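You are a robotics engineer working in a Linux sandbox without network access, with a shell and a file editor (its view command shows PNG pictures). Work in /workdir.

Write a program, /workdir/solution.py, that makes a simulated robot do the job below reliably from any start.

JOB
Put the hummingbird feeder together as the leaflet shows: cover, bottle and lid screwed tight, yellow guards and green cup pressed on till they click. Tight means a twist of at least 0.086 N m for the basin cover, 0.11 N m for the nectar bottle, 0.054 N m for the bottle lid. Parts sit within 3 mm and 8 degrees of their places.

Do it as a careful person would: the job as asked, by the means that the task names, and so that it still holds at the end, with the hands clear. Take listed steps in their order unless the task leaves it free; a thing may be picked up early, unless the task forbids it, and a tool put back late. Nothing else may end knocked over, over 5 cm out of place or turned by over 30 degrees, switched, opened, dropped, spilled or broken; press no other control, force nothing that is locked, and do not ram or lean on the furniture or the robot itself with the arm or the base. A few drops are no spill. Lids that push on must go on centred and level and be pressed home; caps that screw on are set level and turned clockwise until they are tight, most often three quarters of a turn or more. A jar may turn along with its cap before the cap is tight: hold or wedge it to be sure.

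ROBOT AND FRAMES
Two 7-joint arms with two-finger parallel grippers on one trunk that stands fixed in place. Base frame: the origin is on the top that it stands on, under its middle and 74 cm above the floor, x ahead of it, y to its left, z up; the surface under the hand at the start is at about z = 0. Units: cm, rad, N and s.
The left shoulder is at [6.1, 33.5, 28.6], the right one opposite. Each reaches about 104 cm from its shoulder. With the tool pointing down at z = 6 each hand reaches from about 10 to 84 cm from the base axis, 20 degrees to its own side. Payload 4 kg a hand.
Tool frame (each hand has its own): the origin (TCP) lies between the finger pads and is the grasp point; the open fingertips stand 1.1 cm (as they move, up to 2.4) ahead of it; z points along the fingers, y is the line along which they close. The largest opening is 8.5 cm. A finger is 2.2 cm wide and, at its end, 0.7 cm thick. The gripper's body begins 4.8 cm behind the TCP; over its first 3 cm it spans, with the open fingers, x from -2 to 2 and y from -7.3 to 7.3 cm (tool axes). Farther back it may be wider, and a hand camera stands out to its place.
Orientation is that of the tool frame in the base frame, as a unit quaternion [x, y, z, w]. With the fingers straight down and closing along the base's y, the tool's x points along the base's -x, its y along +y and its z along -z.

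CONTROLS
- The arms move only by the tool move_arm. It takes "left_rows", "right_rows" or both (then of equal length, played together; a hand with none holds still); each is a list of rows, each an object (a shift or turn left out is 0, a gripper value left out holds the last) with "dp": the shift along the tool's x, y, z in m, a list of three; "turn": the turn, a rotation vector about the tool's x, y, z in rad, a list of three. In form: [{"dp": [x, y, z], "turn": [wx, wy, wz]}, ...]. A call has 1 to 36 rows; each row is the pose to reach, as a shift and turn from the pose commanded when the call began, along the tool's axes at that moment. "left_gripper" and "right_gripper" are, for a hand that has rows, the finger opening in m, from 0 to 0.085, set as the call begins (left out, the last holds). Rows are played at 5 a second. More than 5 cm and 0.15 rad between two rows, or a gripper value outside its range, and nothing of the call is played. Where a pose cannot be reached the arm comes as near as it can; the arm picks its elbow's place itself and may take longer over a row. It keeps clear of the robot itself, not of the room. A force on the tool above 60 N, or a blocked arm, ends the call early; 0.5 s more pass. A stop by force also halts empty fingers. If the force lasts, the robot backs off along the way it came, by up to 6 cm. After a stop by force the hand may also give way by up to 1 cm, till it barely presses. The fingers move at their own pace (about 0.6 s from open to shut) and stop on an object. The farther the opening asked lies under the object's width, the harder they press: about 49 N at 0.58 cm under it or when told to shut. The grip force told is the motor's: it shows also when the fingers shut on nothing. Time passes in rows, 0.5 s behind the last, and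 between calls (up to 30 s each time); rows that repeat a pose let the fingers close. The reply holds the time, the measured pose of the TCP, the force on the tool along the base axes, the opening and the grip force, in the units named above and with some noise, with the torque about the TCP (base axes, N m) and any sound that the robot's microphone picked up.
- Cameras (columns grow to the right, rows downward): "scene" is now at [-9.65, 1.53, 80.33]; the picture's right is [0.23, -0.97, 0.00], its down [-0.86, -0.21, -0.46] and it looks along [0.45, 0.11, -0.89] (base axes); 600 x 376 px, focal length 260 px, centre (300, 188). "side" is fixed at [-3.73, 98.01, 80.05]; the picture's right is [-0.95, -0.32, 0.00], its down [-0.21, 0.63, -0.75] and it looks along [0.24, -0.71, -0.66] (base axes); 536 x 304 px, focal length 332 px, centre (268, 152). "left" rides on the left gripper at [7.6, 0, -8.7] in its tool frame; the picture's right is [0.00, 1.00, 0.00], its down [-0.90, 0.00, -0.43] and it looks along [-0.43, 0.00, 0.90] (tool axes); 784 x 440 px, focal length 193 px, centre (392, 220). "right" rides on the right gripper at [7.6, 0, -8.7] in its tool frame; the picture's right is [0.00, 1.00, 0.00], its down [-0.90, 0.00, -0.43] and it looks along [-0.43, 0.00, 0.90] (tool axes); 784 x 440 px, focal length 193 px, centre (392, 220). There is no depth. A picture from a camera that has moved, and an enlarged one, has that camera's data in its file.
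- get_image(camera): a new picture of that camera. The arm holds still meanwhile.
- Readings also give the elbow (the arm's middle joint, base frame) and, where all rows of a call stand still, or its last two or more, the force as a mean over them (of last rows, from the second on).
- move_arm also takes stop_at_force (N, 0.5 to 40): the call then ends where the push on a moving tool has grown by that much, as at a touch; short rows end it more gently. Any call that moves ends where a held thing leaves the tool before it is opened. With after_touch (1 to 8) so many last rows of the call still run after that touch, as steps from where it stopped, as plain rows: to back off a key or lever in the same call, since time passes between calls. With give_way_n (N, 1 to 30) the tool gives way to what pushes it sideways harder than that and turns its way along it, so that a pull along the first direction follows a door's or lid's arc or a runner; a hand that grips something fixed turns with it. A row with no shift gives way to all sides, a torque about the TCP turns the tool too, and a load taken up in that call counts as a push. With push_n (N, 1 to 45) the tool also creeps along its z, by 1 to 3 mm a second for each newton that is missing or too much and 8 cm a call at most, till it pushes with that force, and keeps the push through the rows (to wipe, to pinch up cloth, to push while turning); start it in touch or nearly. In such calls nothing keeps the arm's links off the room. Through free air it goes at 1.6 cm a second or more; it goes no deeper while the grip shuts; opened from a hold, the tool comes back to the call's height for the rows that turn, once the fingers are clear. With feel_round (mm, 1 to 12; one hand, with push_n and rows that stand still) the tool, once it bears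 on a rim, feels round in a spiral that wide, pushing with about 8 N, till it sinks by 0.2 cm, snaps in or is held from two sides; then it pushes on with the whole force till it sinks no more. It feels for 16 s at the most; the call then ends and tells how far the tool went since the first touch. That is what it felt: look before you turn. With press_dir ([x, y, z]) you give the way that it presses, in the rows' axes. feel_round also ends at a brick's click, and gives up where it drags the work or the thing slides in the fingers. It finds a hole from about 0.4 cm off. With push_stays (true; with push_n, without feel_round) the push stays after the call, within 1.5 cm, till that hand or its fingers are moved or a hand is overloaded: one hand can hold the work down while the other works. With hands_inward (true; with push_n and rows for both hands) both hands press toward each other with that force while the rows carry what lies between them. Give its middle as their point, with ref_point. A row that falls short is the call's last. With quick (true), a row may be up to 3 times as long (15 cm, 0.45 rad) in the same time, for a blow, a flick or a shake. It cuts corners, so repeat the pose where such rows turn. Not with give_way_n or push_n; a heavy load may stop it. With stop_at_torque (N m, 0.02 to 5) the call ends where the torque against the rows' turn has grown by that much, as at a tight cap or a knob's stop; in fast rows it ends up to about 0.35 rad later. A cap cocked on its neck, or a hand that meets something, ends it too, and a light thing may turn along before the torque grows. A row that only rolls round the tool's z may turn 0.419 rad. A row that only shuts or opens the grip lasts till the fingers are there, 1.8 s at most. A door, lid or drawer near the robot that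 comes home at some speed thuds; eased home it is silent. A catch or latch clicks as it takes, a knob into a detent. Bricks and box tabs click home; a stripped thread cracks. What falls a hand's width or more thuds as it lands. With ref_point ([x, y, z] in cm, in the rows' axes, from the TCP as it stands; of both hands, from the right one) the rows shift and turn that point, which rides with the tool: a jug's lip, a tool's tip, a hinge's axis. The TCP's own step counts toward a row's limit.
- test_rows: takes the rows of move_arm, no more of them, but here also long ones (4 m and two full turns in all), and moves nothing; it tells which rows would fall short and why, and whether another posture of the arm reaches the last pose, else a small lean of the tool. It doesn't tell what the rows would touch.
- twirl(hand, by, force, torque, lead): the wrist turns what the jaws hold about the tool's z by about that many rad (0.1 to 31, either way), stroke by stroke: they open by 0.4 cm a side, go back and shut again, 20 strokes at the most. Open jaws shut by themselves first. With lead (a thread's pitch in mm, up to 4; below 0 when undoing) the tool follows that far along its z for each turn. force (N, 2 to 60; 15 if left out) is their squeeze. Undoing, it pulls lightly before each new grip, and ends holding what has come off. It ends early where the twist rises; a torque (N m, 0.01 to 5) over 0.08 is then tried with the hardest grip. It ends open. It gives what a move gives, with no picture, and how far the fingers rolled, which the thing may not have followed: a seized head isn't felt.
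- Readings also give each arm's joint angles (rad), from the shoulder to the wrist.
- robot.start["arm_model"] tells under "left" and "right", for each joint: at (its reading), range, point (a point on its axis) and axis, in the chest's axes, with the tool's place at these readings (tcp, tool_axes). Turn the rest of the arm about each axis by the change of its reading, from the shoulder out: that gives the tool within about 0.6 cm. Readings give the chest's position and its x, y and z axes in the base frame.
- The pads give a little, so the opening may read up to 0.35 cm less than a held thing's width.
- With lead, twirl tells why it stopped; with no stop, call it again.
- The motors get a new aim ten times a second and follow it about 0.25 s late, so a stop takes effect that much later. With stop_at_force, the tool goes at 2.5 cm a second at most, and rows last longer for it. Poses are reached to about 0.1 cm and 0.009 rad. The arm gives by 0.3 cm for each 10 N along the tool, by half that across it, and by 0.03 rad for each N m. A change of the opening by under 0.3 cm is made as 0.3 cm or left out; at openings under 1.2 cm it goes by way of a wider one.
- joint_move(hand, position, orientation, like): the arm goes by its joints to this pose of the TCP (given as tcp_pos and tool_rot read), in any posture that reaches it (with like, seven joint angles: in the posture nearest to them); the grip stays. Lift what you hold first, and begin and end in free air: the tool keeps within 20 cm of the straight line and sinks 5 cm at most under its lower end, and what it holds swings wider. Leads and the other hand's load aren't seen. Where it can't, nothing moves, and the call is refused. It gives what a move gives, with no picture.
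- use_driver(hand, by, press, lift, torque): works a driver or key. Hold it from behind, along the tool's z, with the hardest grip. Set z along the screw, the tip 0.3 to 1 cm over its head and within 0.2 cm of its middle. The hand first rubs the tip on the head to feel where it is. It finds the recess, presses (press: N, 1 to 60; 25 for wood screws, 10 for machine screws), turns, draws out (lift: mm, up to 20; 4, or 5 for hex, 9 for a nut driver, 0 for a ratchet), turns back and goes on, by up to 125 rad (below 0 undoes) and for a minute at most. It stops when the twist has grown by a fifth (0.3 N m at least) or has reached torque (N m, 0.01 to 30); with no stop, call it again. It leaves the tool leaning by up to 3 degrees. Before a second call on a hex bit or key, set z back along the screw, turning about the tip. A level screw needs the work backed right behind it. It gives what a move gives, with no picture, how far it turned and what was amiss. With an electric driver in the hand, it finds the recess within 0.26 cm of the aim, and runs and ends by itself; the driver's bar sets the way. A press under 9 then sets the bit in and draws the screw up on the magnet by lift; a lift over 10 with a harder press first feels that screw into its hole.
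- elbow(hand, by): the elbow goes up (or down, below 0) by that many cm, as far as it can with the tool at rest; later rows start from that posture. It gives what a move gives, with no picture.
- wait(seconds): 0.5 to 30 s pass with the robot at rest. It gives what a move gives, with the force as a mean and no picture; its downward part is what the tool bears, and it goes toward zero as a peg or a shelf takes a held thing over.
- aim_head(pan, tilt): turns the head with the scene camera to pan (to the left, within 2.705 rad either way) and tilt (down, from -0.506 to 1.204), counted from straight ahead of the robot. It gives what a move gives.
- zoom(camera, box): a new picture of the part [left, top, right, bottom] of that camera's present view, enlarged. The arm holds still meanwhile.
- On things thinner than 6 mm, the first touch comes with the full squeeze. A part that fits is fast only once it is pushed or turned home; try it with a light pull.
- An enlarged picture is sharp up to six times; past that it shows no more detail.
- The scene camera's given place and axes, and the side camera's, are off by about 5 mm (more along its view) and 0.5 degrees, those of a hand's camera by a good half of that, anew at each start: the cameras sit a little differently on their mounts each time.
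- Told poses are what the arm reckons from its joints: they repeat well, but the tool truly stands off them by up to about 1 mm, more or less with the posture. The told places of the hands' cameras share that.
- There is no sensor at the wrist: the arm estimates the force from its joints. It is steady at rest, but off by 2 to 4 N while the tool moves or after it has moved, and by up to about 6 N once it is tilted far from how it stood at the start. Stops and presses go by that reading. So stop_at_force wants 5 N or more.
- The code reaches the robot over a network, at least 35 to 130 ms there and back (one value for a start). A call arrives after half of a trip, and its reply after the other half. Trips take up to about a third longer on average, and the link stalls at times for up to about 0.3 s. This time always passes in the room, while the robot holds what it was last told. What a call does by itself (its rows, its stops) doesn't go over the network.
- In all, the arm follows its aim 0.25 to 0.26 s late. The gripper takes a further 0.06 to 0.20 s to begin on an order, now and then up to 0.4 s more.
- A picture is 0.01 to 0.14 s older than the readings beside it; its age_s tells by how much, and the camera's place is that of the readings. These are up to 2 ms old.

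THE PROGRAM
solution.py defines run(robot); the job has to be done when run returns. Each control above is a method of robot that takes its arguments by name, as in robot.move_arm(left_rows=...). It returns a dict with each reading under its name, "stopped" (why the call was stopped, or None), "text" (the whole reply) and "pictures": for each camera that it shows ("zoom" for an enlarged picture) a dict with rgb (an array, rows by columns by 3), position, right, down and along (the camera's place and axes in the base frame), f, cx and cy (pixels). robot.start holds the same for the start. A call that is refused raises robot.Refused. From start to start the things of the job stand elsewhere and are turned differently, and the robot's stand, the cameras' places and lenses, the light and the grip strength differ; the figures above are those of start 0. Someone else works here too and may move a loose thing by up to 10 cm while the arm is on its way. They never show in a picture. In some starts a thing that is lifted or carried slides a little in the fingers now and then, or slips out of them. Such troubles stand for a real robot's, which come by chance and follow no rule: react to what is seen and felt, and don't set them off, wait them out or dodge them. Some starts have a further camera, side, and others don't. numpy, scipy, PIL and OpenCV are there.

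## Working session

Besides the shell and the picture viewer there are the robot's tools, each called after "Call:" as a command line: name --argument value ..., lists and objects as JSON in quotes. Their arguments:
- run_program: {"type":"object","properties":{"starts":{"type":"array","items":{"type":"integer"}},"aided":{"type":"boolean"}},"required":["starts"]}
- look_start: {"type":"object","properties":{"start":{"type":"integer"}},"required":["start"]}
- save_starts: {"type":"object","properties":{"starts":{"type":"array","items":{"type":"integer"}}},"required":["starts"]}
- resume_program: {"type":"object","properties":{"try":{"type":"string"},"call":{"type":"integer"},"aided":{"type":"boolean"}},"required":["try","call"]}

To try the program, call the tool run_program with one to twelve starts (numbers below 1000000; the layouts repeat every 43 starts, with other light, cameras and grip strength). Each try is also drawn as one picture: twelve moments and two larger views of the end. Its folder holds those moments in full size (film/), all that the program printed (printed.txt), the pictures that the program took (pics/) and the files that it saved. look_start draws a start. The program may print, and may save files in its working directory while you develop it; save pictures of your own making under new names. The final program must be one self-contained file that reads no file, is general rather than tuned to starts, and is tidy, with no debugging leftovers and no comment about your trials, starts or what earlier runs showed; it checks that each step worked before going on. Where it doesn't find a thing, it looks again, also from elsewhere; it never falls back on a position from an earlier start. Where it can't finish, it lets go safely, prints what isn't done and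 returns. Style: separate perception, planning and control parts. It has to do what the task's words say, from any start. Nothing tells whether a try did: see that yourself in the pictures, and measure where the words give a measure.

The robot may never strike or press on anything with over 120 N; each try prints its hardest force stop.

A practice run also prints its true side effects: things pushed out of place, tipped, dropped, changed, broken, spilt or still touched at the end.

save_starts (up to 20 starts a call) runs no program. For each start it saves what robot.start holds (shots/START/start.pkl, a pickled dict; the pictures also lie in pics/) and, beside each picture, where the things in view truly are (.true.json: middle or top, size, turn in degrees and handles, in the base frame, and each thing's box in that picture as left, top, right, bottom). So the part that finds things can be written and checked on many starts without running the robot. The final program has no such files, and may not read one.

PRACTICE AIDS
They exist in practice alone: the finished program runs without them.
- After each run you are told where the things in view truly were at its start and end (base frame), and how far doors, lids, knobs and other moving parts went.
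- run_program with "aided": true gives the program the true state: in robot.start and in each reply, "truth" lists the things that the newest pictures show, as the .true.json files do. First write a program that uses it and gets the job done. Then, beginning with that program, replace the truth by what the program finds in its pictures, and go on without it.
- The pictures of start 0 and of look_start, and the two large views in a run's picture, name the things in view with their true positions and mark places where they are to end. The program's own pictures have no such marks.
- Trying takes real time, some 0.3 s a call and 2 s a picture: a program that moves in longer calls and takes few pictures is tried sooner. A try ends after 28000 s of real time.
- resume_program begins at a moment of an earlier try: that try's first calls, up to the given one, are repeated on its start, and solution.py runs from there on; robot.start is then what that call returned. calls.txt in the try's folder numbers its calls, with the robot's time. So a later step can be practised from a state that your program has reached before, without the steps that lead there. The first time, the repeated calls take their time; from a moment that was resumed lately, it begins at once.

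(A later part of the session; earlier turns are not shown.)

```bash
cd /workdir && wc -l src/*.py && cat src/10_geometry.py src/20_parts.py
```

```text
    95 src/10_geometry.py
   290 src/20_parts.py
   437 src/30_vision.py
   279 src/35_scene.py
    97 src/40_kin.py
   554 src/45_planner.py
   235 src/50_control.py
   306 src/55_handler.py
   280 src/60_job.py
  2573 total
"""Assembles the hummingbird feeder in the order of its leaflet.

Units are cm, rad and N. A pose is a 4 x 4 matrix in the robot's base frame.
A part's own frame has its origin in the middle of its underside and z along its axis.
"""
from copy import copy
from dataclasses import dataclass
from itertools import product

import cv2
import numpy as np
from scipy.spatial.transform import Rotation

HANDS = ("left", "right")
UP = np.array([0.0, 0.0, 1.0])


# ======================================================================================
# Geometry
# ======================================================================================

def norm(v):
    return np.linalg.norm(v, axis=-1)


def unit(v):
    v = np.asarray(v, float)
    return v / np.maximum(norm(v)[..., None], 1e-12)


def wrap(angle, period=2 * np.pi):
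    return (angle + period / 2) % period - period / 2


def heading(angle):
    return np.array([np.cos(angle), np.sin(angle), 0.0])


def azimuth(v):
    return np.arctan2(v[..., 1], v[..., 0])


def shift(x=0.0, y=0.0, z=0.0):
    pose = np.eye(4)
    pose[:3, 3] = x, y, z
    return pose


def turn(x=0.0, y=0.0, z=0.0):
    """A pure rotation, given as a rotation vector."""
    pose = np.eye(4)
    pose[:3, :3] = Rotation.from_rotvec([x, y, z]).as_matrix()
    return pose


def inverse(pose):
    return np.linalg.inv(pose)


def apply(pose, points):
    """Points moved by a pose, or by each of a stack of poses."""
    return points @ np.swapaxes(pose[..., :3, :3], -1, -2) + pose[..., None, :3, 3]


def rotation_vector(pose):
    return Rotation.from_matrix(pose[..., :3, :3]).as_rotvec()


def tilt_of(pose):
    return np.arccos(np.clip(pose[2, 2], -1, 1))


def yaw_of(pose):
    return azimuth(pose[:3, 0])


def standing(place, yaw=0.0, z=0.0):
    return shift(place[0], place[1], z) @ turn(z=yaw)


def pointing_down(place, yaw, lean=0.0):
    """Tool pose with the camera's side toward yaw; a lean lays the wrist over toward that side."""
    return shift(*place) @ turn(z=yaw) @ turn(y=lean) @ turn(x=np.pi)


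def level_grid(cells, middle):
    """A square grid of points round a middle, on its level."""
    return np.stack([*np.meshgrid(cells, cells), np.zeros((len(cells),) * 2)], -1) + middle


def segment_distance(points, a, b):
    along = np.clip((points - a) @ (b - a) / max((b - a) @ (b - a), 1e-9), 0, 1)
    return norm(points - a - along[..., None] * (b - a))


# ======================================================================================
# What the parts and the gripper look like
# ======================================================================================

def lathe(*profile, at=(0.0, 0.0, 0.0), sides=64):
    """Corner points of a convex solid of revolution with the given (radius, height) profile."""
    around = np.array([heading(a) for a in np.arange(sides) * 2 * np.pi / sides])
    return np.vstack([radius * around + height * UP for radius, height in profile]) + at


def box(xs, ys, zs):
    return np.array([(x, y, z) for x in xs for y in ys for z in zs], float)


def repeated(piece, times):
    return [apply(turn(z=2 * np.pi * i / times), piece) for i in range(times)]


def hoop(inner, outer, bottom, top, sides=40):
    """A ring as convex segments."""
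    return repeated(np.array([r * heading(a) + z * UP for r in (inner, outer) for z in (bottom, top)
                              for a in (0, 2 * np.pi / sides)]), sides)


@dataclass(eq=False)
class Kind:
    """A kind of part.

    layers: (tone, convex pieces) whose outlines show in that tone of a picture.
    solids: (inner radius, outer radius, bottom, top) of rings that enclose it.
    blob: its most telling spot: (height on the axis, radii that have its colour, radii that lack it).
    grip: (radius, height, width, lowest fingertip height) of the place where it is held upright.
    seat: the height of its underside in the finished feeder.
    period: the turn after which it looks the same, 0 if it is round.
    rests: the (tilt, height of the origin) in which it may lie on the table.
    details: further layers that show only from close by.
    marks: those that tell which end is up.
    edgewise: the layers that it shows instead when it stands on edge.
    two_sided: whether it is the same upside down.
    squeeze: how far under its width the fingers are told to shut.
    """
    name: str
    layers: list
    solids: list
    blob: tuple
    grip: tuple = ()
    seat: float = 0.0
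    period: float = 0.0
    rests: tuple = ((0.0, 0.0),)
    count: int = 1
    details: tuple = ()
    marks: tuple = ()
    edgewise: tuple = ()
    two_sided: bool = False
    squeeze: float = 0.9

    @property
    def radius(self):
        return max(solid[1] for solid in self.solids)

    @property
    def height(self):
        return max(solid[3] for solid in self.solids)

    @property
    def colour(self):
        return next(tone for tone, _ in self.layers if tone != "pale")

    @property
    def on_side(self):
        """Its tilt and the height of its origin when it lies on its side."""
        return self.rests[0] if self.rests[0][0] else (np.pi / 2, self.radius)

    def looks(self, pose, details=True):
        """Its layers when it lies in a pose."""
        if self.edgewise and abs(pose[2, 2]) < 0.8:
            return list(self.edgewise)
        return [*self.layers, *self.details, *self.marks] if details else self.layers

    @property
    def pieces(self):
        return [piece for _, pieces in self.layers for piece in pieces]

    @property
    def hulls(self):
        """Convex pieces that enclose it."""
        return [piece for inner, outer, bottom, top in self.solids
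                for piece in (hoop(inner, outer, bottom, top) if inner else [lathe((outer, bottom), (outer, top))])]

    @property
    def surface(self):
        """Points all over its outside."""
        return np.vstack([lathe(*[(outer, z) for z in np.linspace(bottom, top, 2 + int((top - bottom) / 3))],
                                sides=6 + int(2 * outer)) for _, outer, bottom, top in self.solids])


def upside_down(kind):
    return shift(z=kind.height) @ turn(x=np.pi)


PORT_RADIUS, PORT_TIP, NECK_TIP, RIDGE_TOP = 4.4, 2.85, 2.9, 1.3
PORT = lathe((0.32, 1.2), (0.32, 2.68), (0.2, 2.82), at=(PORT_RADIUS, 0, 0), sides=16)

BASIN = Kind(
    "feeder basin",
    [("red", [lathe((4.2, 0), (5.6, 1.5), (5.6, 3.45)), lathe((6.2, 1.5), (6.2, 1.6))]),
     ("gleam", hoop(5.28, 5.6, 3.45, 3.45))],
    [(0, 6.2, 0, 1.6), (5.25, 5.6, 0, 3.45)], (1.7, (0, 5), (7, 8)), grip=(5.44, 2.75, 0.35, 1.9))
RING = Kind(
    "perch ring",
    [("red", hoop(8.1, 8.7, 0, 1) + hoop(5.7, 6.16, 0, 1)),
     ("red", repeated(box((6.2, 8.1), (-0.33, 0.33), (0.3, 0.7)), 4))],
    [(8.1, 8.7, 0, 1), (5.7, 6.2, 0, 1)], (0.5, (8, 8.8), (9.6, 10.6)), grip=(8.38, 0.6, 0.7, 0.15),
    seat=1.6, period=np.pi / 2, two_sided=True)
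COVER = Kind(
    "basin cover",
    [("red", [lathe((6.15, 0), (6.15, 1.05), (6.05, 1.15))]), ("dark", [lathe((0.87, NECK_TIP))]),
     ("shade", repeated(PORT, 4))],
    [(0, 6.15, 0, 1.2), (0, 1.3, 0, NECK_TIP)], (0.7, (1.5, 5.5), (6.8, 7.8)), grip=(0, 2.2, 2.6, 1.45),
    seat=2.58, period=np.pi / 2)
PETALS = [lathe((1.1, 0.75))] + repeated(lathe((0.52, 0.75), at=(0.96, 0, 0), sides=20), 6)
FLOWER = Kind(
    "port flower",
    [("white", PETALS)],
    [(0, 1.5, 0, 0.8)], (0.7, (0.5, 1.2), (1.9, 2.5)), grip=(0, 0.45, 2.72, 0.1),
    seat=3.8, period=np.pi / 3, count=4, details=(("dark", [lathe((0.375, 0.78), sides=24)]),), two_sided=True,
    edgewise=(("white", [np.vstack([piece, piece * (1, 1, 0)]) for piece in PETALS]),), squeeze=0.4)
GUARD = Kind(
    "bee guard",
    [("yellow", [lathe((0.745, 0), (0.745, 1.08), (0.7, 1.17), (0.53, 1.35), (0.15, 1.4), sides=32)])],
    [(0, 0.75, 0, 1.4)], (0.7, (0, 0.55), (1.3, 1.9)), grip=(0, 0.6, 1.48, 0.25), seat=4.6, count=4,
    marks=(("dark", [lathe((0.125, 1.4), sides=16)]), ("dark", [lathe((0.38, 0), sides=24)])), squeeze=0.4)
SEAL = Kind(
    "seal ring",
    [("dark", hoop(1.365, 2, 0, 0.39, sides=32))],
    [(0, 2, 0, 0.4)], (0.2, (1.35, 2), (2.3, 2.7)), grip=(0, 0.2, 3.0, -0.4),
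    seat=3.8, rests=((0.0, RIDGE_TOP), (0.0, 0.0)), two_sided=True, squeeze=0.0)
BLOCK = Kind(
    "drying block",
    [("wood", [box((-3, 3), (-2.5, 2.5), (0, 0.5)), box((-0.5, 0.5), (-2.5, 2.5), (0.5, RIDGE_TOP))])],
    [(0, 3.9, 0, 0.5), (0, 1, 0, RIDGE_TOP)], (0.5, (0, 2.8), (4.3, 5.3)), period=np.pi)
BOTTLE = Kind(
    "nectar bottle",
    [("pale", [lathe((1.9, 1.55), (2.62, 3.4), (2.62, 12.5))]), ("red", [lathe((1.97, 0), (1.97, 1.55))])],
    [(0, 2, 0, 1.5), (0, 2.6, 1.5, 12.5)], (0.8, (0, 1.1), (3, 3.8)), grip=(0, 11.5, 5.12, 10.2),
    seat=4.2, rests=((np.pi / 2, 2.6), (0.0, 0.0)), details=(("tint", [lathe((1.3, 1.55))]),))
LID = Kind(
    "bottle lid",
    [("red", [lathe((3, 0), (3, 1.16), (2.8, 1.27)), lathe((0.375, 1.4), (0.375, 2.4), sides=16)])],
    [(0, 3, 0, 1.4), (0, 0.4, 0, 2.4)], (0.7, (0, 2.5), (3.7, 4.5)), grip=(0, 0.8, 5.93, 0.2), seat=15.8)
MOAT = Kind(
    "ant moat",
    [("green", [lathe((1.68, 0), (1.68, 1)), lathe((2.06, 1), (2.06, 1.3), (2.5, 3.6)),
                lathe((0.4, 3.6), (0.4, 4.7), (0.2, 6.5), sides=12)])],
    [(0, 2.5, 0, 3.6), (0, 1, 0, 6.6)], (2.2, (0, 1.7), (3.6, 4.4)), grip=(0, 3.3, 4.97, 2.1),
    seat=17.2, rests=((np.radians(81), 1.88), (0.0, 0.0)), details=(("dark", [lathe((2.19, 3.6))]),))
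HUB = lathe((6.16, 1.5), (6.16, 2.6))
RINGED_BASIN = Kind(
    "basin with ring",
    [("red", hoop(8.1, 8.7, RING.seat, RING.seat + 1) + [HUB, BASIN.pieces[0]]), BASIN.layers[1]],
    BASIN.solids, (2.6, (0, 5.5), (10, 11)))
CLOSED_BASIN = Kind(
    "basin with cover",
    [("red", hoop(8.1, 8.7, RING.seat, RING.seat + 1) + [HUB, COVER.pieces[0] + COVER.seat * UP])],
    BASIN.solids, (3.2, (1.5, 5.5), (10, 11)))
BOTTLE_MOUTH = Kind("bottle's mouth", [("pale", [lathe((2.62, 12.5))])], BOTTLE.solids, ())
PEG = Kind("port", [], [(0, 0.32, 1.2, PORT_TIP)], ())
KINDS = (COVER, RING, BASIN, LID, BOTTLE, MOAT, BLOCK, SEAL, FLOWER, GUARD)

# The leaflet's frame lies in the middle of its foot line, with x toward its prop.
LEAFLET_HALF_WIDTH, LEAFLET_DEPTH = 21.0, 19.3
LEAFLET_RISE = np.array([13.4, 0.0, 26.5])
LEAFLET_FOOT = box((0, LEAFLET_DEPTH), (-LEAFLET_HALF_WIDTH, LEAFLET_HALF_WIDTH), (0,))
LEAFLET_FACE = np.vstack([LEAFLET_FOOT[:2], LEAFLET_FOOT[:2] + LEAFLET_RISE])
# The table's frame lies in its middle, with x toward the long edge behind the leaflet.
TABLE_HALVES = np.array([41.0, 68.0])


@dataclass(eq=False)
class Thing:
    """A part in the room. It counts as examined while it lies as it was seen from two sides."""
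    kind: Kind
    pose: np.ndarray
    score: float = 1.0
    examined: bool = False

    @property
    def place(self):
        return self.pose[:3, 3]

    @property
    def middle(self):
        return self.place + self.pose[:3, 2] * self.kind.height / 2

    @property
    def upright(self):
        return tilt_of(self.pose) < 0.3

    @property
    def astray(self):
        """Whether it lies otherwise than its kind rests on the table."""
        return all(abs(tilt_of(self.pose) - tilt) + abs(self.place[2] - height) > 0.02 for tilt, height in self.kind.rests)

    def come_to_rest(self):
        """Puts it flat on the table if that is where it nearly is."""
        if self.kind.two_sided and tilt_of(self.pose) > np.pi / 2:
            self.pose = self.pose @ upside_down(self.kind)
        ways = [*self.kind.rests, self.kind.on_side, (np.pi, self.kind.height)]
        tilt, height = min(ways, key=lambda way: abs(tilt_of(self.pose) - way[0]) + 0.1 * abs(self.place[2] - way[1]))
        off = tilt - tilt_of(self.pose)
        if abs(off) * max(self.kind.radius, self.kind.height / 2) < 0.33:
            across = heading(azimuth(self.pose[:3, 2]) + np.pi / 2)
            level = shift(*self.middle) @ turn(*off * across) @ shift(*-self.middle) @ self.pose
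            self.pose = shift(z=(height - level[2, 3]) * (abs(height - level[2, 3]) < 0.35)) @ level

    def move_to(self, pose):
        """Takes on a new pose, in that one of its equal-looking turns which is nearest to the old."""
        if self.upright and tilt_of(pose) < 0.3:
            change = wrap(yaw_of(pose) - yaw_of(self.pose))
            kept = wrap(change, self.kind.period) if self.kind.period else 0.0
            pose = pose @ turn(z=kept - change)
        self.pose = pose

    def distance(self, points):
        local = apply(inverse(self.pose), points)
        radius, height = norm(local[..., :2]), local[..., 2]
        gaps = []
        for inner, outer, bottom, top in self.kind.solids:
            across = np.maximum(radius - outer, inner - radius if inner else -np.inf)
            along = np.maximum(bottom - height, height - top)
            gaps.append(np.hypot(np.maximum(across, 0), np.maximum(along, 0))
                        + np.minimum(np.maximum(across, along), 0))
        return np.min(gaps, axis=0)

    def floor_distance(self, places):
        """The distance from its footprint, seen from above."""
        inset = self.pose[:3, 2] * min(self.kind.radius, self.kind.height / 2) * 0.6
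        ends = self.place + inset, self.place + self.pose[:3, 2] * self.kind.height - inset
        return segment_distance(places[..., :2], ends[0][:2], ends[1][:2]) - self.kind.radius


PAD_HALF_WIDTH = 1.1
FULL_OPENING = 8.5


def tip_reach(opening):
    """How far the fingertips stand ahead of the TCP; the fingers swing on 5.715 cm links."""
    return 2.44 - 5.715 + np.sqrt(5.715 ** 2 - (opening / 2 - 0.55) ** 2)


def pad_linings(opening):
    """The dark rubber on the two pads, in the tool frame."""
    tip = tip_reach(opening)
    edge = [(PAD_HALF_WIDTH - 0.5 + 0.5 * np.cos(a), tip - 0.5 + 0.5 * np.sin(a)) for a in np.linspace(0, np.pi / 2, 5)]
    return repeated(np.array([(side * x, opening / 2 + y, z) for x, z in edge + [(PAD_HALF_WIDTH, tip - 3.75)]
                              for side in (-1, 1) for y in (0.03, 0.17)]), 2)


def gripper_pieces(opening):
    """All of the gripper that its own camera sees, in the tool frame."""
    tip, half, across = tip_reach(opening), opening / 2, (-PAD_HALF_WIDTH, PAD_HALF_WIDTH)
    pad = box(across, (half, half + 0.76), (tip - 3.75, tip))
    back = box(across, (half + 0.7, half + 1.35), (tip - 3.9, tip - 0.6))
    links = np.vstack([box((-1.5, 1.5), (half, half + 3.4), (tip - 3.8, tip - 5)), box((-2, 2), (0.6, 7.2), (-9.3,))])
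    return repeated(pad, 2) + repeated(back, 2) + repeated(links, 2) + [box((-2, 2), (-3.2, 3.2), (-9.3, -4.9))]


def capsule_piece(a, b, radius):
    ball = lathe(*[(radius * np.cos(up), radius * np.sin(up)) for up in np.radians([-80, -40, 0, 40, 80])], sides=10)
    return np.vstack([ball + a, ball + b])


def finger_spheres(opening):
    """Rows of (x, y, z, radius) in the tool frame that cover the two fingers."""
    tip, half = tip_reach(opening), opening / 2
    one = [(x, half + 0.36, tip - 0.36, 0.36) for x in (-0.74, 0, 0.74)]
    one += [(x, half + 0.68, tip - back, 0.68) for x in (-0.45, 0.45) for back in (1.2, 2.3, 3.4)]
    return np.vstack([one, np.multiply(one, (1, -1, 1, 1))])


def hand_spheres(opening):
    """Rows of (x, y, z, radius) in the tool frame that cover the gripper's body, camera and wrist."""
    tip, half = tip_reach(opening), opening / 2
    one = [(0, half + 1.9, tip - 5.4, 1.5), (0, 4.2 + half / 2.6, tip - 7.6, 1.7), (0, 5.4, tip - 9.8, 1.8),
           (0, 1.8, -7.4, 2.6), (6, 3, -15.3, 2.6)]
    middle = [(0, 0, -11.8, 4.1), (8, 0, -10.1, 2.2), (5, 0, -12, 1.5), (-4.4, 0, -10.3, 2.3),
              (0, 0, -17, 4.8), (0, 0, -23, 4.8)]
    return np.vstack([one, np.multiply(one, (1, -1, 1, 1)), middle])
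```

```bash
cd /workdir && cat src/30_vision.py
```

```text
# ======================================================================================
# Perception: finding parts and fitting their outlines in single pictures
# ======================================================================================

def excess(a, b):
    return (a - b) / (a + b + 16)


# For each tone: how it follows from red, green and blue, and the step that counts as an edge.
TONES = {
    "red": (lambda r, g, b: excess(r, g), 0.14),
    "yellow": (lambda r, g, b: (np.minimum(r, g) - b) / (np.maximum(r, b) + 30), 0.13),
    "green": (lambda r, g, b: np.tanh(5 * excess(g, np.maximum(r, b)).clip(-0.08)), 0.2),
    "wood": (lambda r, g, b: excess(r, b), 0.08),
    "white": (lambda r, g, b: np.log(np.minimum(g, b) + 30), 0.12),
    "dark": (lambda r, g, b: -np.log(r + 30), 0.2),
    "pale": (lambda r, g, b: np.log(b + 30), 0.03),
    "tint": (lambda r, g, b: excess(g + b, 2 * r), 0.012),
    "gleam": (lambda r, g, b: np.log(r + 30), 0.06),
    "shade": (lambda r, g, b: np.log(r + 30), 0.04),
}
# Outlines that only the light draws: their lack proves nothing. A shade may fall either way.
LIGHT_TONES = ("gleam", "shade")


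class View:
    """A picture with its camera, and with the regions in which something is known to be in the way."""

    def __init__(self, picture):
        self.rgb = cv2.GaussianBlur(np.float32(picture["rgb"]), (0, 0), 0.6)
        self.place = np.array(picture["position"], float)
        self.axes = np.column_stack([picture["right"], picture["down"], picture["along"]])
        self.focal = picture["f"]
        self.centre = np.array([picture["cx"], picture["cy"]]) - 0.5
        self.clear = np.ones(self.rgb.shape[:2], np.uint8)
        self.tones = {}

    def moved(self, pose):
        self.place, self.axes = pose[:3, :3] @ self.place + pose[:3, 3], pose[:3, :3] @ self.axes
        return self

    def without(self, things, margin=0.0, above=-np.inf):
        """The same view with some more things in the way, as far as their pieces reach above a level."""
        other = copy(self)
        other.clear, other.tones = self.clear.copy(), dict(self.tones)
        for thing in things:
            hulls = [hull for hull in thing.kind.hulls if apply(thing.pose, hull)[:, 2].max() > above]
            other.hide(hulls, thing.pose, margin)
        return other

    def depth(self, points):
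        return (points - self.place) @ self.axes[:, 2]

    def project(self, points):
        local = (points - self.place) @ self.axes
        return self.centre + self.focal * local[..., :2] / np.maximum(local[..., 2:], 1e-3)

    def pixel_size(self, point):
        return max(self.depth(point), 1.0) / self.focal

    def sample(self, tone, pixels):
        if tone not in self.tones:
            self.tones[tone] = TONES[tone][0](*cv2.split(self.rgb))
        return self.read(self.tones[tone], pixels, cv2.INTER_LINEAR, cv2.BORDER_REPLICATE)

    def shows(self, pixels):
        return self.read(self.clear, pixels, cv2.INTER_NEAREST, cv2.BORDER_CONSTANT) > 0

    @staticmethod
    def read(image, pixels, interpolation, border):
        grid = np.float32(np.clip(pixels, -100, 1e4)).reshape(len(pixels), -1, 2)
        if not grid.size:
            return np.zeros(pixels.shape[:-1])
        return cv2.remap(image, grid, None, interpolation, borderMode=border).reshape(pixels.shape[:-1])

    def paint(self, mask, pieces, pose):
        """Fills the silhouettes of convex pieces into a mask and returns their corners in turn."""
        rims = []
        for piece in pieces:
            points = apply(pose, piece)
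            points = points[self.depth(points) > 0.5]
            if len(points) > 2:
                pixels = np.float32(self.project(points))
                order = cv2.convexHull(pixels, returnPoints=False)[:, 0]
                corners = pixels[order]
                if np.abs(corners).max() > 2 * max(mask.shape):
                    frame = np.float32([(-1, -1), (1, -1), (1, 1), (-1, 1)]) * max(mask.shape)
                    corners = cv2.intersectConvexConvex(corners, frame)[1]
                if corners is not None:
                    cv2.fillConvexPoly(mask, np.int32(np.round(corners * 8)), 1, shift=3)
                rims.append(points[order])
        return rims

    def hide(self, pieces, pose=np.eye(4), margin=0.0):
        """Marks the pieces as being in the way, with a margin in rad around them."""
        mask = np.zeros_like(self.clear)
        self.paint(mask, pieces, pose)
        self.clear[cv2.dilate(mask, np.ones((1 + 2 * int(margin * self.focal),) * 2)) > 0] = 0

    def outline(self, pieces, pose, alike=()):
        """Points in plain view on the joint silhouette of the pieces, their outward normals in the picture,
        and the number of points on all of it. It has no edge where it meets pieces that look alike."""
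        mask = np.zeros_like(self.clear)
        self.paint(mask, alike, pose)
        rims = self.paint(mask, pieces, pose)
        if not rims:
            return np.zeros((0, 3)), np.zeros((0, 2)), 100
        starts, ends = np.vstack(rims), np.vstack([np.roll(rim, -1, 0) for rim in rims])
        sides = self.project(ends) - self.project(starts)
        run = np.append(0, np.cumsum(norm(sides)))
        count = int(np.clip(run[-1], 12, 110 + 8 * len(pieces)))
        side, part = np.divmod(np.interp((np.arange(count) + 0.5) / count * run[-1], run, np.arange(len(run))), 1)
        side = np.minimum(side.astype(int), len(sides) - 1)
        points = starts[side] + part[:, None] * (ends - starts)[side]
        normals = unit(sides[side, ::-1] * [1, -1])
        pixels = self.project(points)
        outer = self.read(mask, pixels + 1.6 * normals, cv2.INTER_NEAREST, cv2.BORDER_CONSTANT) == 0
        seen = outer & self.shows(pixels + 3 * normals) & self.shows(pixels - 3 * normals)
        return points[seen], normals[seen], max(outer.sum(), 1)

    def share_seen(self, thing):
        points, _, size = self.outline(thing.kind.pieces, thing.pose)
        return len(points) / size

    def steps(self, tone, pixels, normals, gap):
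        """How sharply the tone falls along the normals, in units of the step that counts as an edge.
        Pale glass is lighter than its ground, or darker and tinted."""
        def fall(name):
            return (self.sample(name, pixels - gap * normals) - self.sample(name, pixels + gap * normals)) / TONES[name][1]

        if tone == "pale":
            return np.maximum(fall(tone), 1.2 * fall("tint") - 0.5 * fall(tone))
        return np.abs(fall(tone)) if tone == "shade" else fall(tone)

    def edges(self, tone, points, normals, reach):
        """The offset in pixels to the best edge within reach of each point, and its strength."""
        offsets = np.linspace(-reach, reach, 25)
        spacing = offsets[1] - offsets[0]
        pixels = self.project(points)[:, None] + offsets[:, None] * normals[:, None]
        steps = self.steps(tone, pixels, normals[:, None], max(1.4, spacing)) * self.shows(pixels)
        best = np.argmax(steps * (1 - 0.6 * (offsets / reach) ** 2), axis=1)
        strength = steps[np.arange(len(best)), best]
        near = np.abs(offsets - offsets[best, None]) <= max(2.5, 1.5 * spacing)
        weights = np.maximum(steps - 0.5 * strength[:, None], 1e-6) * near
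        return weights @ offsets / weights.sum(axis=1), strength


@dataclass
class Fit:
    """A fitted pose; for each layer, its tone, the number of points on its outline, the share
    of them in view, the share of those on an edge and how exactly they lie on it."""
    pose: np.ndarray
    tones: list
    sizes: np.ndarray
    seen: np.ndarray
    support: np.ndarray
    exactness: np.ndarray

    @property
    def likeness(self):
        """A stricter score, for telling apart the ways in which a part may lie."""
        weights = np.sqrt(self.sizes) * self.seen * [tone not in LIGHT_TONES for tone in self.tones]
        return float(weights @ self.exactness / max(weights.sum(), 8))

    def score(self, enough):
        """How well the picture bears the fit out, if that share of the first outline is enough to see."""
        shown = np.minimum(1, self.seen / enough)
        weights = np.minimum(self.sizes, 100) * shown + 1e-6
        telling = [tone not in LIGHT_TONES for tone in self.tones]
        return float(shown[0] * max(np.average(self.support, weights=weights * chosen) for chosen in (telling, 1)))


def screens(view, layers, pose, pieces, tone):
    """The other pieces in front of which a layer shows no edge: those of its tone, glass that hides it,
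    and all of them if it is a dark mark on an end that is turned away."""
    eye, level = apply(inverse(pose), view.place)[0], pieces[0][0, 2]
    away = tone == "dark" and unit(eye - level * UP)[2] * (1 if level else -1) < 0.25
    return [piece for other, others in layers if others is not pieces for piece in others
            if away or other == tone != "dark" or (other, tone) == ("pale", "red") and eye[2] > piece[:, 2].min()]


def fit_outline(views, layers, pose, frame, spread, reach):
    """Moves a model until its outlines lie on the edges in one or more pictures.

    spread: how far it is expected to be off, along and about the frame's axes; 0 holds it fast.
    reach: how far from the outline an edge is sought at first.
    """
    free = np.flatnonzero(spread)
    prior = np.diag(1 / np.asarray(spread, float)[free] ** 2)
    outlines = [(view, view.pixel_size(frame[:3, 3]), *layer) for view in views for layer in layers]
    fine = max(0.13, *[2.5 * pixel for _, pixel, _, _ in outlines])
    nudges = [frame @ shift(*d[:3]) @ turn(*d[3:]) @ inverse(frame) for d in 1e-3 * np.eye(6)[free]]
    change, result = np.zeros(6), pose
    for span in [*np.geomspace(max(reach, fine), fine, 4), fine]:
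        slopes, misses, weights = [], [], []
        sizes, seen, support, exactness = np.zeros((4, len(outlines)))
        for i, (view, pixel, tone, pieces) in enumerate(outlines):
            points, normals, sizes[i] = view.outline(pieces, result, screens(view, layers, result, pieces, tone))
            if not len(points):
                continue
            offsets, strength = view.edges(tone, points, normals, span / pixel)
            off = np.where(strength > 1, np.abs(offsets) * pixel / fine, np.inf)
            seen[i], support[i], exactness[i] = len(points) / sizes[i], np.mean(off < 0.65), np.mean(np.exp(-8 * off ** 2))
            moves = [view.project(apply(nudge, points)) - view.project(points) for nudge in nudges]
            slopes.append(1e3 * pixel * np.einsum("kni,ni->nk", moves, normals))
            misses.append(offsets * pixel)
            weights.append(np.clip(strength - 0.5, 0, 1.5) * 12 / max(sizes[i], 40))
        if not slopes:
            break
        slopes, misses, weights = np.vstack(slopes), np.hstack(misses), np.hstack(weights)
        step = np.zeros(len(free))
        for scale in span * np.array([1.0, 0.5, 0.3, 0.25]):
            trust = weights / (1 + ((misses - slopes @ step) / scale) ** 2) ** 2 / (0.3 * span) ** 2
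            step = np.linalg.solve(slopes.T * trust @ slopes + prior, slopes.T * trust @ misses - prior @ change[free])
        change[free] += step
        result = frame @ shift(*change[:3]) @ turn(*change[3:]) @ inverse(frame) @ pose
    return Fit(result, [tone for _, _, tone, _ in outlines], sizes, seen, support, exactness)


def outline_match(view, layers, pose, gap):
    """A quick, tolerant measure of how well the outlines lie on edges."""
    total = 0.0
    for tone, pieces in layers:
        points, normals, _ = view.outline(pieces, pose)
        if len(points):
            steps = view.steps(tone, view.project(points), normals, max(1.5, gap / view.pixel_size(points[0])))
            total += np.tanh(steps / 3).sum() / max(len(points), 10)
    return total


def blob_response(view, kind, height, middle, radius):
    """A grid on the level at that height, and how strongly each of its points shows the kind's blob."""
    _, inner, outer = kind.blob
    tone = kind.colour
    cell = float(np.clip(outer[0] / 10, 0.2, 0.4))
    level = level_grid(np.arange(-radius - outer[1], radius + outer[1], cell), np.append(middle[:2], height))
    pixels = view.project(level)
    shown = np.float32(view.shows(pixels) & (view.depth(level) > 1))
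    values = np.float32(view.sample(tone, pixels)) * shown
    span = np.arange(-np.ceil(outer[1] / cell), np.ceil(outer[1] / cell) + 1) * cell
    distance = np.hypot(*np.meshgrid(span, span))
    means, valid = [], norm(level[..., :2] - middle[:2]) <= radius
    for low, high in (inner, outer):
        kernel = np.float32((distance >= low) & (distance <= high))
        share = cv2.filter2D(shown, -1, kernel / kernel.sum())
        means.append(cv2.filter2D(values, -1, kernel / kernel.sum()) / np.maximum(share, 0.05))
        valid &= share > 0.2
    return level, np.float32((means[0] - means[1]) * valid / TONES[tone][1])


def peaks(grid, response):
    """The points of a grid at which a response is strong and stronger than round about, best first."""
    chosen = (response > 0.7) & (response >= cv2.dilate(response, np.ones((9, 9))))
    return grid[chosen][np.argsort(-response[chosen])]


def spot_raised_blobs(views, kind, middle, radius, heights):
    """Likely places of a kind's blob at any of the heights, on which all views agree; best first."""
    grids, responses = [], []
    for height in heights:
        levels, each = zip(*[blob_response(view, kind, height, middle, radius) for view in views])
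        grids.append(levels[0])
        responses.append(0.8 * np.min(each, axis=0) + 0.2 * np.max(each, axis=0))
    best = np.argmax(responses, axis=0)
    return peaks(np.take_along_axis(np.array(grids), best[None, ..., None], 0)[0], np.max(responses, axis=0))


def best_of(things):
    return max(things, key=lambda thing: thing.score)


def fit_resting(view, kind, pose, reach, rise=0.0):
    """Fits a part that rests on a level surface; its score tells how well the picture bears it out."""
    turns = 0.3 if kind.period or tilt_of(pose) > 0.3 else 0.0
    frame = shift(*Thing(kind, pose).middle)
    fit = fit_outline([view], kind.layers, pose, frame, (5, 5, rise, 0, 0, turns), reach)
    return Thing(kind, fit.pose, fit.score(0.5))


def fit_held(view, kind, tool, grasp, opening, slide=0.06):
    """Fits a part between the fingers; grasp is the tool's pose in the part's frame, as far as known,
    and slide is how far the part may be off along the fingers."""
    layers, pose = [*kind.layers, *kind.details], tool @ inverse(grasp)
    if kind is SEAL:
        squeeze = inverse(pose) @ tool @ np.diag([1, opening / (2 * kind.radius), 1, 1]) @ inverse(tool) @ pose
        layers = [(tone, [apply(squeeze, piece) for piece in pieces]) for tone, pieces in layers]
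    size = max(kind.radius, kind.height / 2)
    spread = (0.3, 0.04, slide, 0.003 * size, 0.008 * size, 0.02 * bool(kind.period))
    fit = fit_outline([view], layers, pose, tool @ shift(z=tip_reach(opening) - 0.6), spread, 0.5 + slide / 2)
    return Thing(kind, fit.pose, fit.score(0.25))


def fit_pads(view, tool, opening):
    """How far the fingers show off the tool's pose, in the tool frame; None if they don't show clearly."""
    pose = tool
    for reach in (0.8, 0.3):
        fit = fit_outline([view], [("dark", pad_linings(opening))], pose, tool, (0.5, 0.5, 0.5, 0, 0, 0), reach)
        pose = fit.pose
    return (inverse(tool) @ pose)[:3, 3] if fit.support[0] > 0.8 else None


def fit_any_turn(view, kind, spot, tilt, height, yaw=0.0):
    """Fits a resting part that has its blob near the spot and may be turned any way from the yaw."""
    lying = tilt > 0.3
    if kind.period and not lying:
        pose = standing(spot, yaw, height)
        spot = fit_outline([view], kind.layers[:1], pose, pose, (5, 5, 0, 0, 0, 0), 0.8).pose[:3, 3]
    turns = np.arange(0, 2 * np.pi, 0.2) if lying else np.arange(0, kind.period + 0.01, 0.07) - kind.period / 2
    poses = [standing(spot, yaw + by, height) @ shift(x=-kind.blob[0] * np.sin(tilt)) @ turn(y=tilt) for by in turns]
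    layers = kind.layers if lying else kind.layers[1:] or kind.layers
    matches = [outline_match(view, layers, pose, 0.5 if lying else 0.15) for pose in poses]
    poses = [poses[i] for i in np.argsort(matches)[-3 if lying else -1:]]
    if kind is BLOCK:
        return best_of(fit_resting(view, kind, poses[0] @ turn(z=by), 0.8) for by in (0, np.pi / 2))
    return best_of(fit_resting(view, kind, pose, 0.8 if lying or not kind.period else 0.35) for pose in poses)


def detect(view, kind, middle, radius, allowed, yaw=0.0):
    """Parts of a kind that may rest within a circle, at spots that are allowed, best first."""
    found = []
    for tilt, height in kind.rests:
        for rise in (0.0, 1.5) if kind is BOTTLE and tilt else (0.0,):
            spots = peaks(*blob_response(view, kind, height + kind.blob[0] * np.cos(tilt) + rise, middle, radius))
            for spot in spots[allowed(spots)][:2 * kind.count + 2]:
                found.append(fit_any_turn(view, kind, spot, tilt, height, yaw))
    return sorted(found, key=lambda thing: -thing.score)


def attitudes(kind):
    """Rotations that point a kind's axis all ways in which it may come to lie, the closer the larger it is."""
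    step = float(np.clip(1 / max(kind.radius, kind.height / 2), 0.14, 0.52))
    most = 0.6 if kind.radius > 6 else np.pi / 2 if kind.two_sided else np.pi
    return [turn(z=yaw) @ turn(y=tilt) for tilt in np.linspace(0, most, 1 + round(most / step))
            for yaw in np.linspace(0, 2 * np.pi, max(1, round(2 * np.pi * np.sin(tilt) / step)), endpoint=False)]


def fit_astray(views, kind, spot):
    """Fits a part that has its blob near the spot and may lie any way, in views from different sides."""
    def best_matches(poses, gap, count):
        matches = [sum(outline_match(view, kind.looks(pose, False), pose, gap) for view in views) for pose in poses]
        return [poses[i] for i in np.argsort(matches)[::-1][:count]]

    def fit(pose, reach):
        spread = (1, 1, 1, 0.5, 0.5, 0.3 * bool(kind.period))
        return fit_outline(views, kind.looks(pose), pose, pose @ shift(z=kind.blob[0]), spread, reach)

    size = min(kind.radius / 2, 1.2)
    poses = [shift(*spot) @ attitude @ shift(z=-kind.blob[0]) for attitude in attitudes(kind)]
    if kind.height > 3:
        # The blob of a tall part tells its height poorly, so it is also tried right on the table.
        poses += [shift(z=-apply(pose, kind.surface)[:, 2].min()) @ pose for pose in poses]
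    fits = sorted((fit(pose, size) for pose in best_matches(poses, size / 2, 46 if kind.radius < 1 else 12)),
                  key=lambda found: -found.likeness)[:3]
    turns = [turn(z=by) for by in np.arange(0, kind.period + 0.01, 0.07)]
    found = max((fit(best_matches([first.pose @ by for by in turns], 0.15, 1)[0], 0.3) for first in fits),
                key=lambda found: found.likeness)
    return Thing(kind, found.pose, found.likeness)


def lies_as_thought(view, thing):
    """Whether a close view shows a thing where it is thought to be, and with the same end up."""
    fit = fit_outline([view], thing.kind.looks(thing.pose), thing.pose, thing.pose, (1, 1, 0, 0, 0, 0), 0.5)
    return norm(fit.pose[:3, 3] - thing.place) < 0.5 and fit.likeness > (0.3 if thing.examined else 0.72)


def weigh(views, guess):
    """The guess as refitted in the view that bears it out best, scored by how much all views speak for it."""
    fits = [best_of(fit_resting(view, guess.kind, guess.pose, reach) for reach in (0.8, 2.0))
            for view in views if view.share_seen(guess) > 0.5]
    best = best_of(fits) if fits else guess
    return Thing(guess.kind, best.pose, sum(max(thing.score - 0.55, -0.25) for thing in fits))


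def leaflet_match(view, places, yaw):
    """How much the view shows a light rectangle with red print on it, if the leaflet stands at those places."""
    steps, margin = np.linspace(0.06, 0.94, 7), 0.035
    corner, sides = LEAFLET_FACE[0], [LEAFLET_FACE[1] - LEAFLET_FACE[0], LEAFLET_RISE]

    def pixels(spots, at):
        return view.project(at[:, None] + apply(turn(z=yaw), corner + np.array(spots) @ sides))

    inside, outside = (pixels([spot for t in steps for spot in ((t, d), (t, 1 - d), (d, t), (1 - d, t))], places)
                       for d in (margin, -margin))
    fall = np.tanh(4 * (view.sample("white", inside) - view.sample("white", outside)))
    match = (fall * view.shows(inside) * view.shows(outside)).mean(axis=1)
    likely = np.flatnonzero(match > 0.1)
    if len(likely):
        red = view.sample("red", pixels([(u, v) for u in steps for v in steps], places[likely]))
        printed = np.mean(red > np.median(red, axis=1, keepdims=True) + 0.1, axis=1)
        match[likely] *= np.clip(printed / 0.06, 0.3, 1)
    normal = np.cross(*sides) @ turn(z=yaw)[:3, :3].T
    return match * ((places - view.place) @ normal > 0)


def find_leaflet(views, reach):
    """The pose of the leaflet that all views together bear out best, or None."""
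    places = level_grid(np.arange(-reach, reach, 1.5), 0).reshape(-1, 3)
    places = places[(norm(places) < reach) & (places[:, 0] > -reach / 4)]
    yaws = np.arange(0, 2 * np.pi, np.pi / 36)
    matches = np.array([sum(leaflet_match(view, places, yaw) for view in views) for yaw in yaws])
    if matches.max() < 0.6:
        return None
    row, column = np.unravel_index(np.argmax(matches), matches.shape)
    pose = standing(places[column], yaws[row])
    fits = [fit_outline([view], [("white", [LEAFLET_FACE])], pose, pose, (1, 1, 0, 0, 0, 0.05), 1.5) for view in views]
    return max(fits, key=lambda fit: fit.score(1)).pose


def edge_field(view, level):
    """The colour edges on a grid of points, as complex numbers whose angle is twice that of their normal."""
    pixels = view.project(level)
    tones = [cv2.GaussianBlur(gain * view.sample(tone, pixels), (0, 0), 1) for tone, gain in (("white", 1), ("wood", 5))]
    field = sum((along_x + 1j * along_y) ** 2 for along_y, along_x in map(np.gradient, tones))
    shown = cv2.erode(np.uint8(view.shows(pixels) & (view.depth(level) > 1)), np.ones((5, 5)))
    return field / (np.abs(field) + 0.02 ** 2) * shown


def find_table(views, leaflet):
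    """The pose of the table under the robot and the leaflet, with edges along its rim and none inside; or None."""
    half = int(norm(TABLE_HALVES)) + 2
    level = level_grid(np.arange(-2.0 * half, 2 * half + 1), 0)
    field = sum(edge_field(view, level) for view in views)
    offsets = level[half:-half, half:-half]
    carried = np.vstack([np.zeros(3), apply(leaflet, LEAFLET_FOOT[:2])])
    best, pose = 0.4 * 4 * TABLE_HALVES.sum(), None
    for yaw in yaw_of(leaflet) + np.radians(np.arange(-45, 45, 0.5)):
        axes = turn(z=yaw)[:3, :2]
        beyond = np.abs(offsets @ axes) - TABLE_HALVES
        rim = beyond.max(axis=-1)
        kernel = (np.maximum(1 - np.abs(rim), 0) - (np.abs(rim + 5) < 2) / 8) * np.sign(beyond @ (1, -1))
        match = cv2.filter2D(np.real(field * np.exp(-2j * yaw)), -1, kernel)[half:-half, half:-half]
        match *= np.all(np.abs((carried - offsets[..., None, :]) @ axes) < TABLE_HALVES, axis=(-1, -2))
        if match.max() > best:
            best, pose = match.max(), standing(offsets.reshape(-1, 3)[match.argmax()], yaw)
    return pose
```

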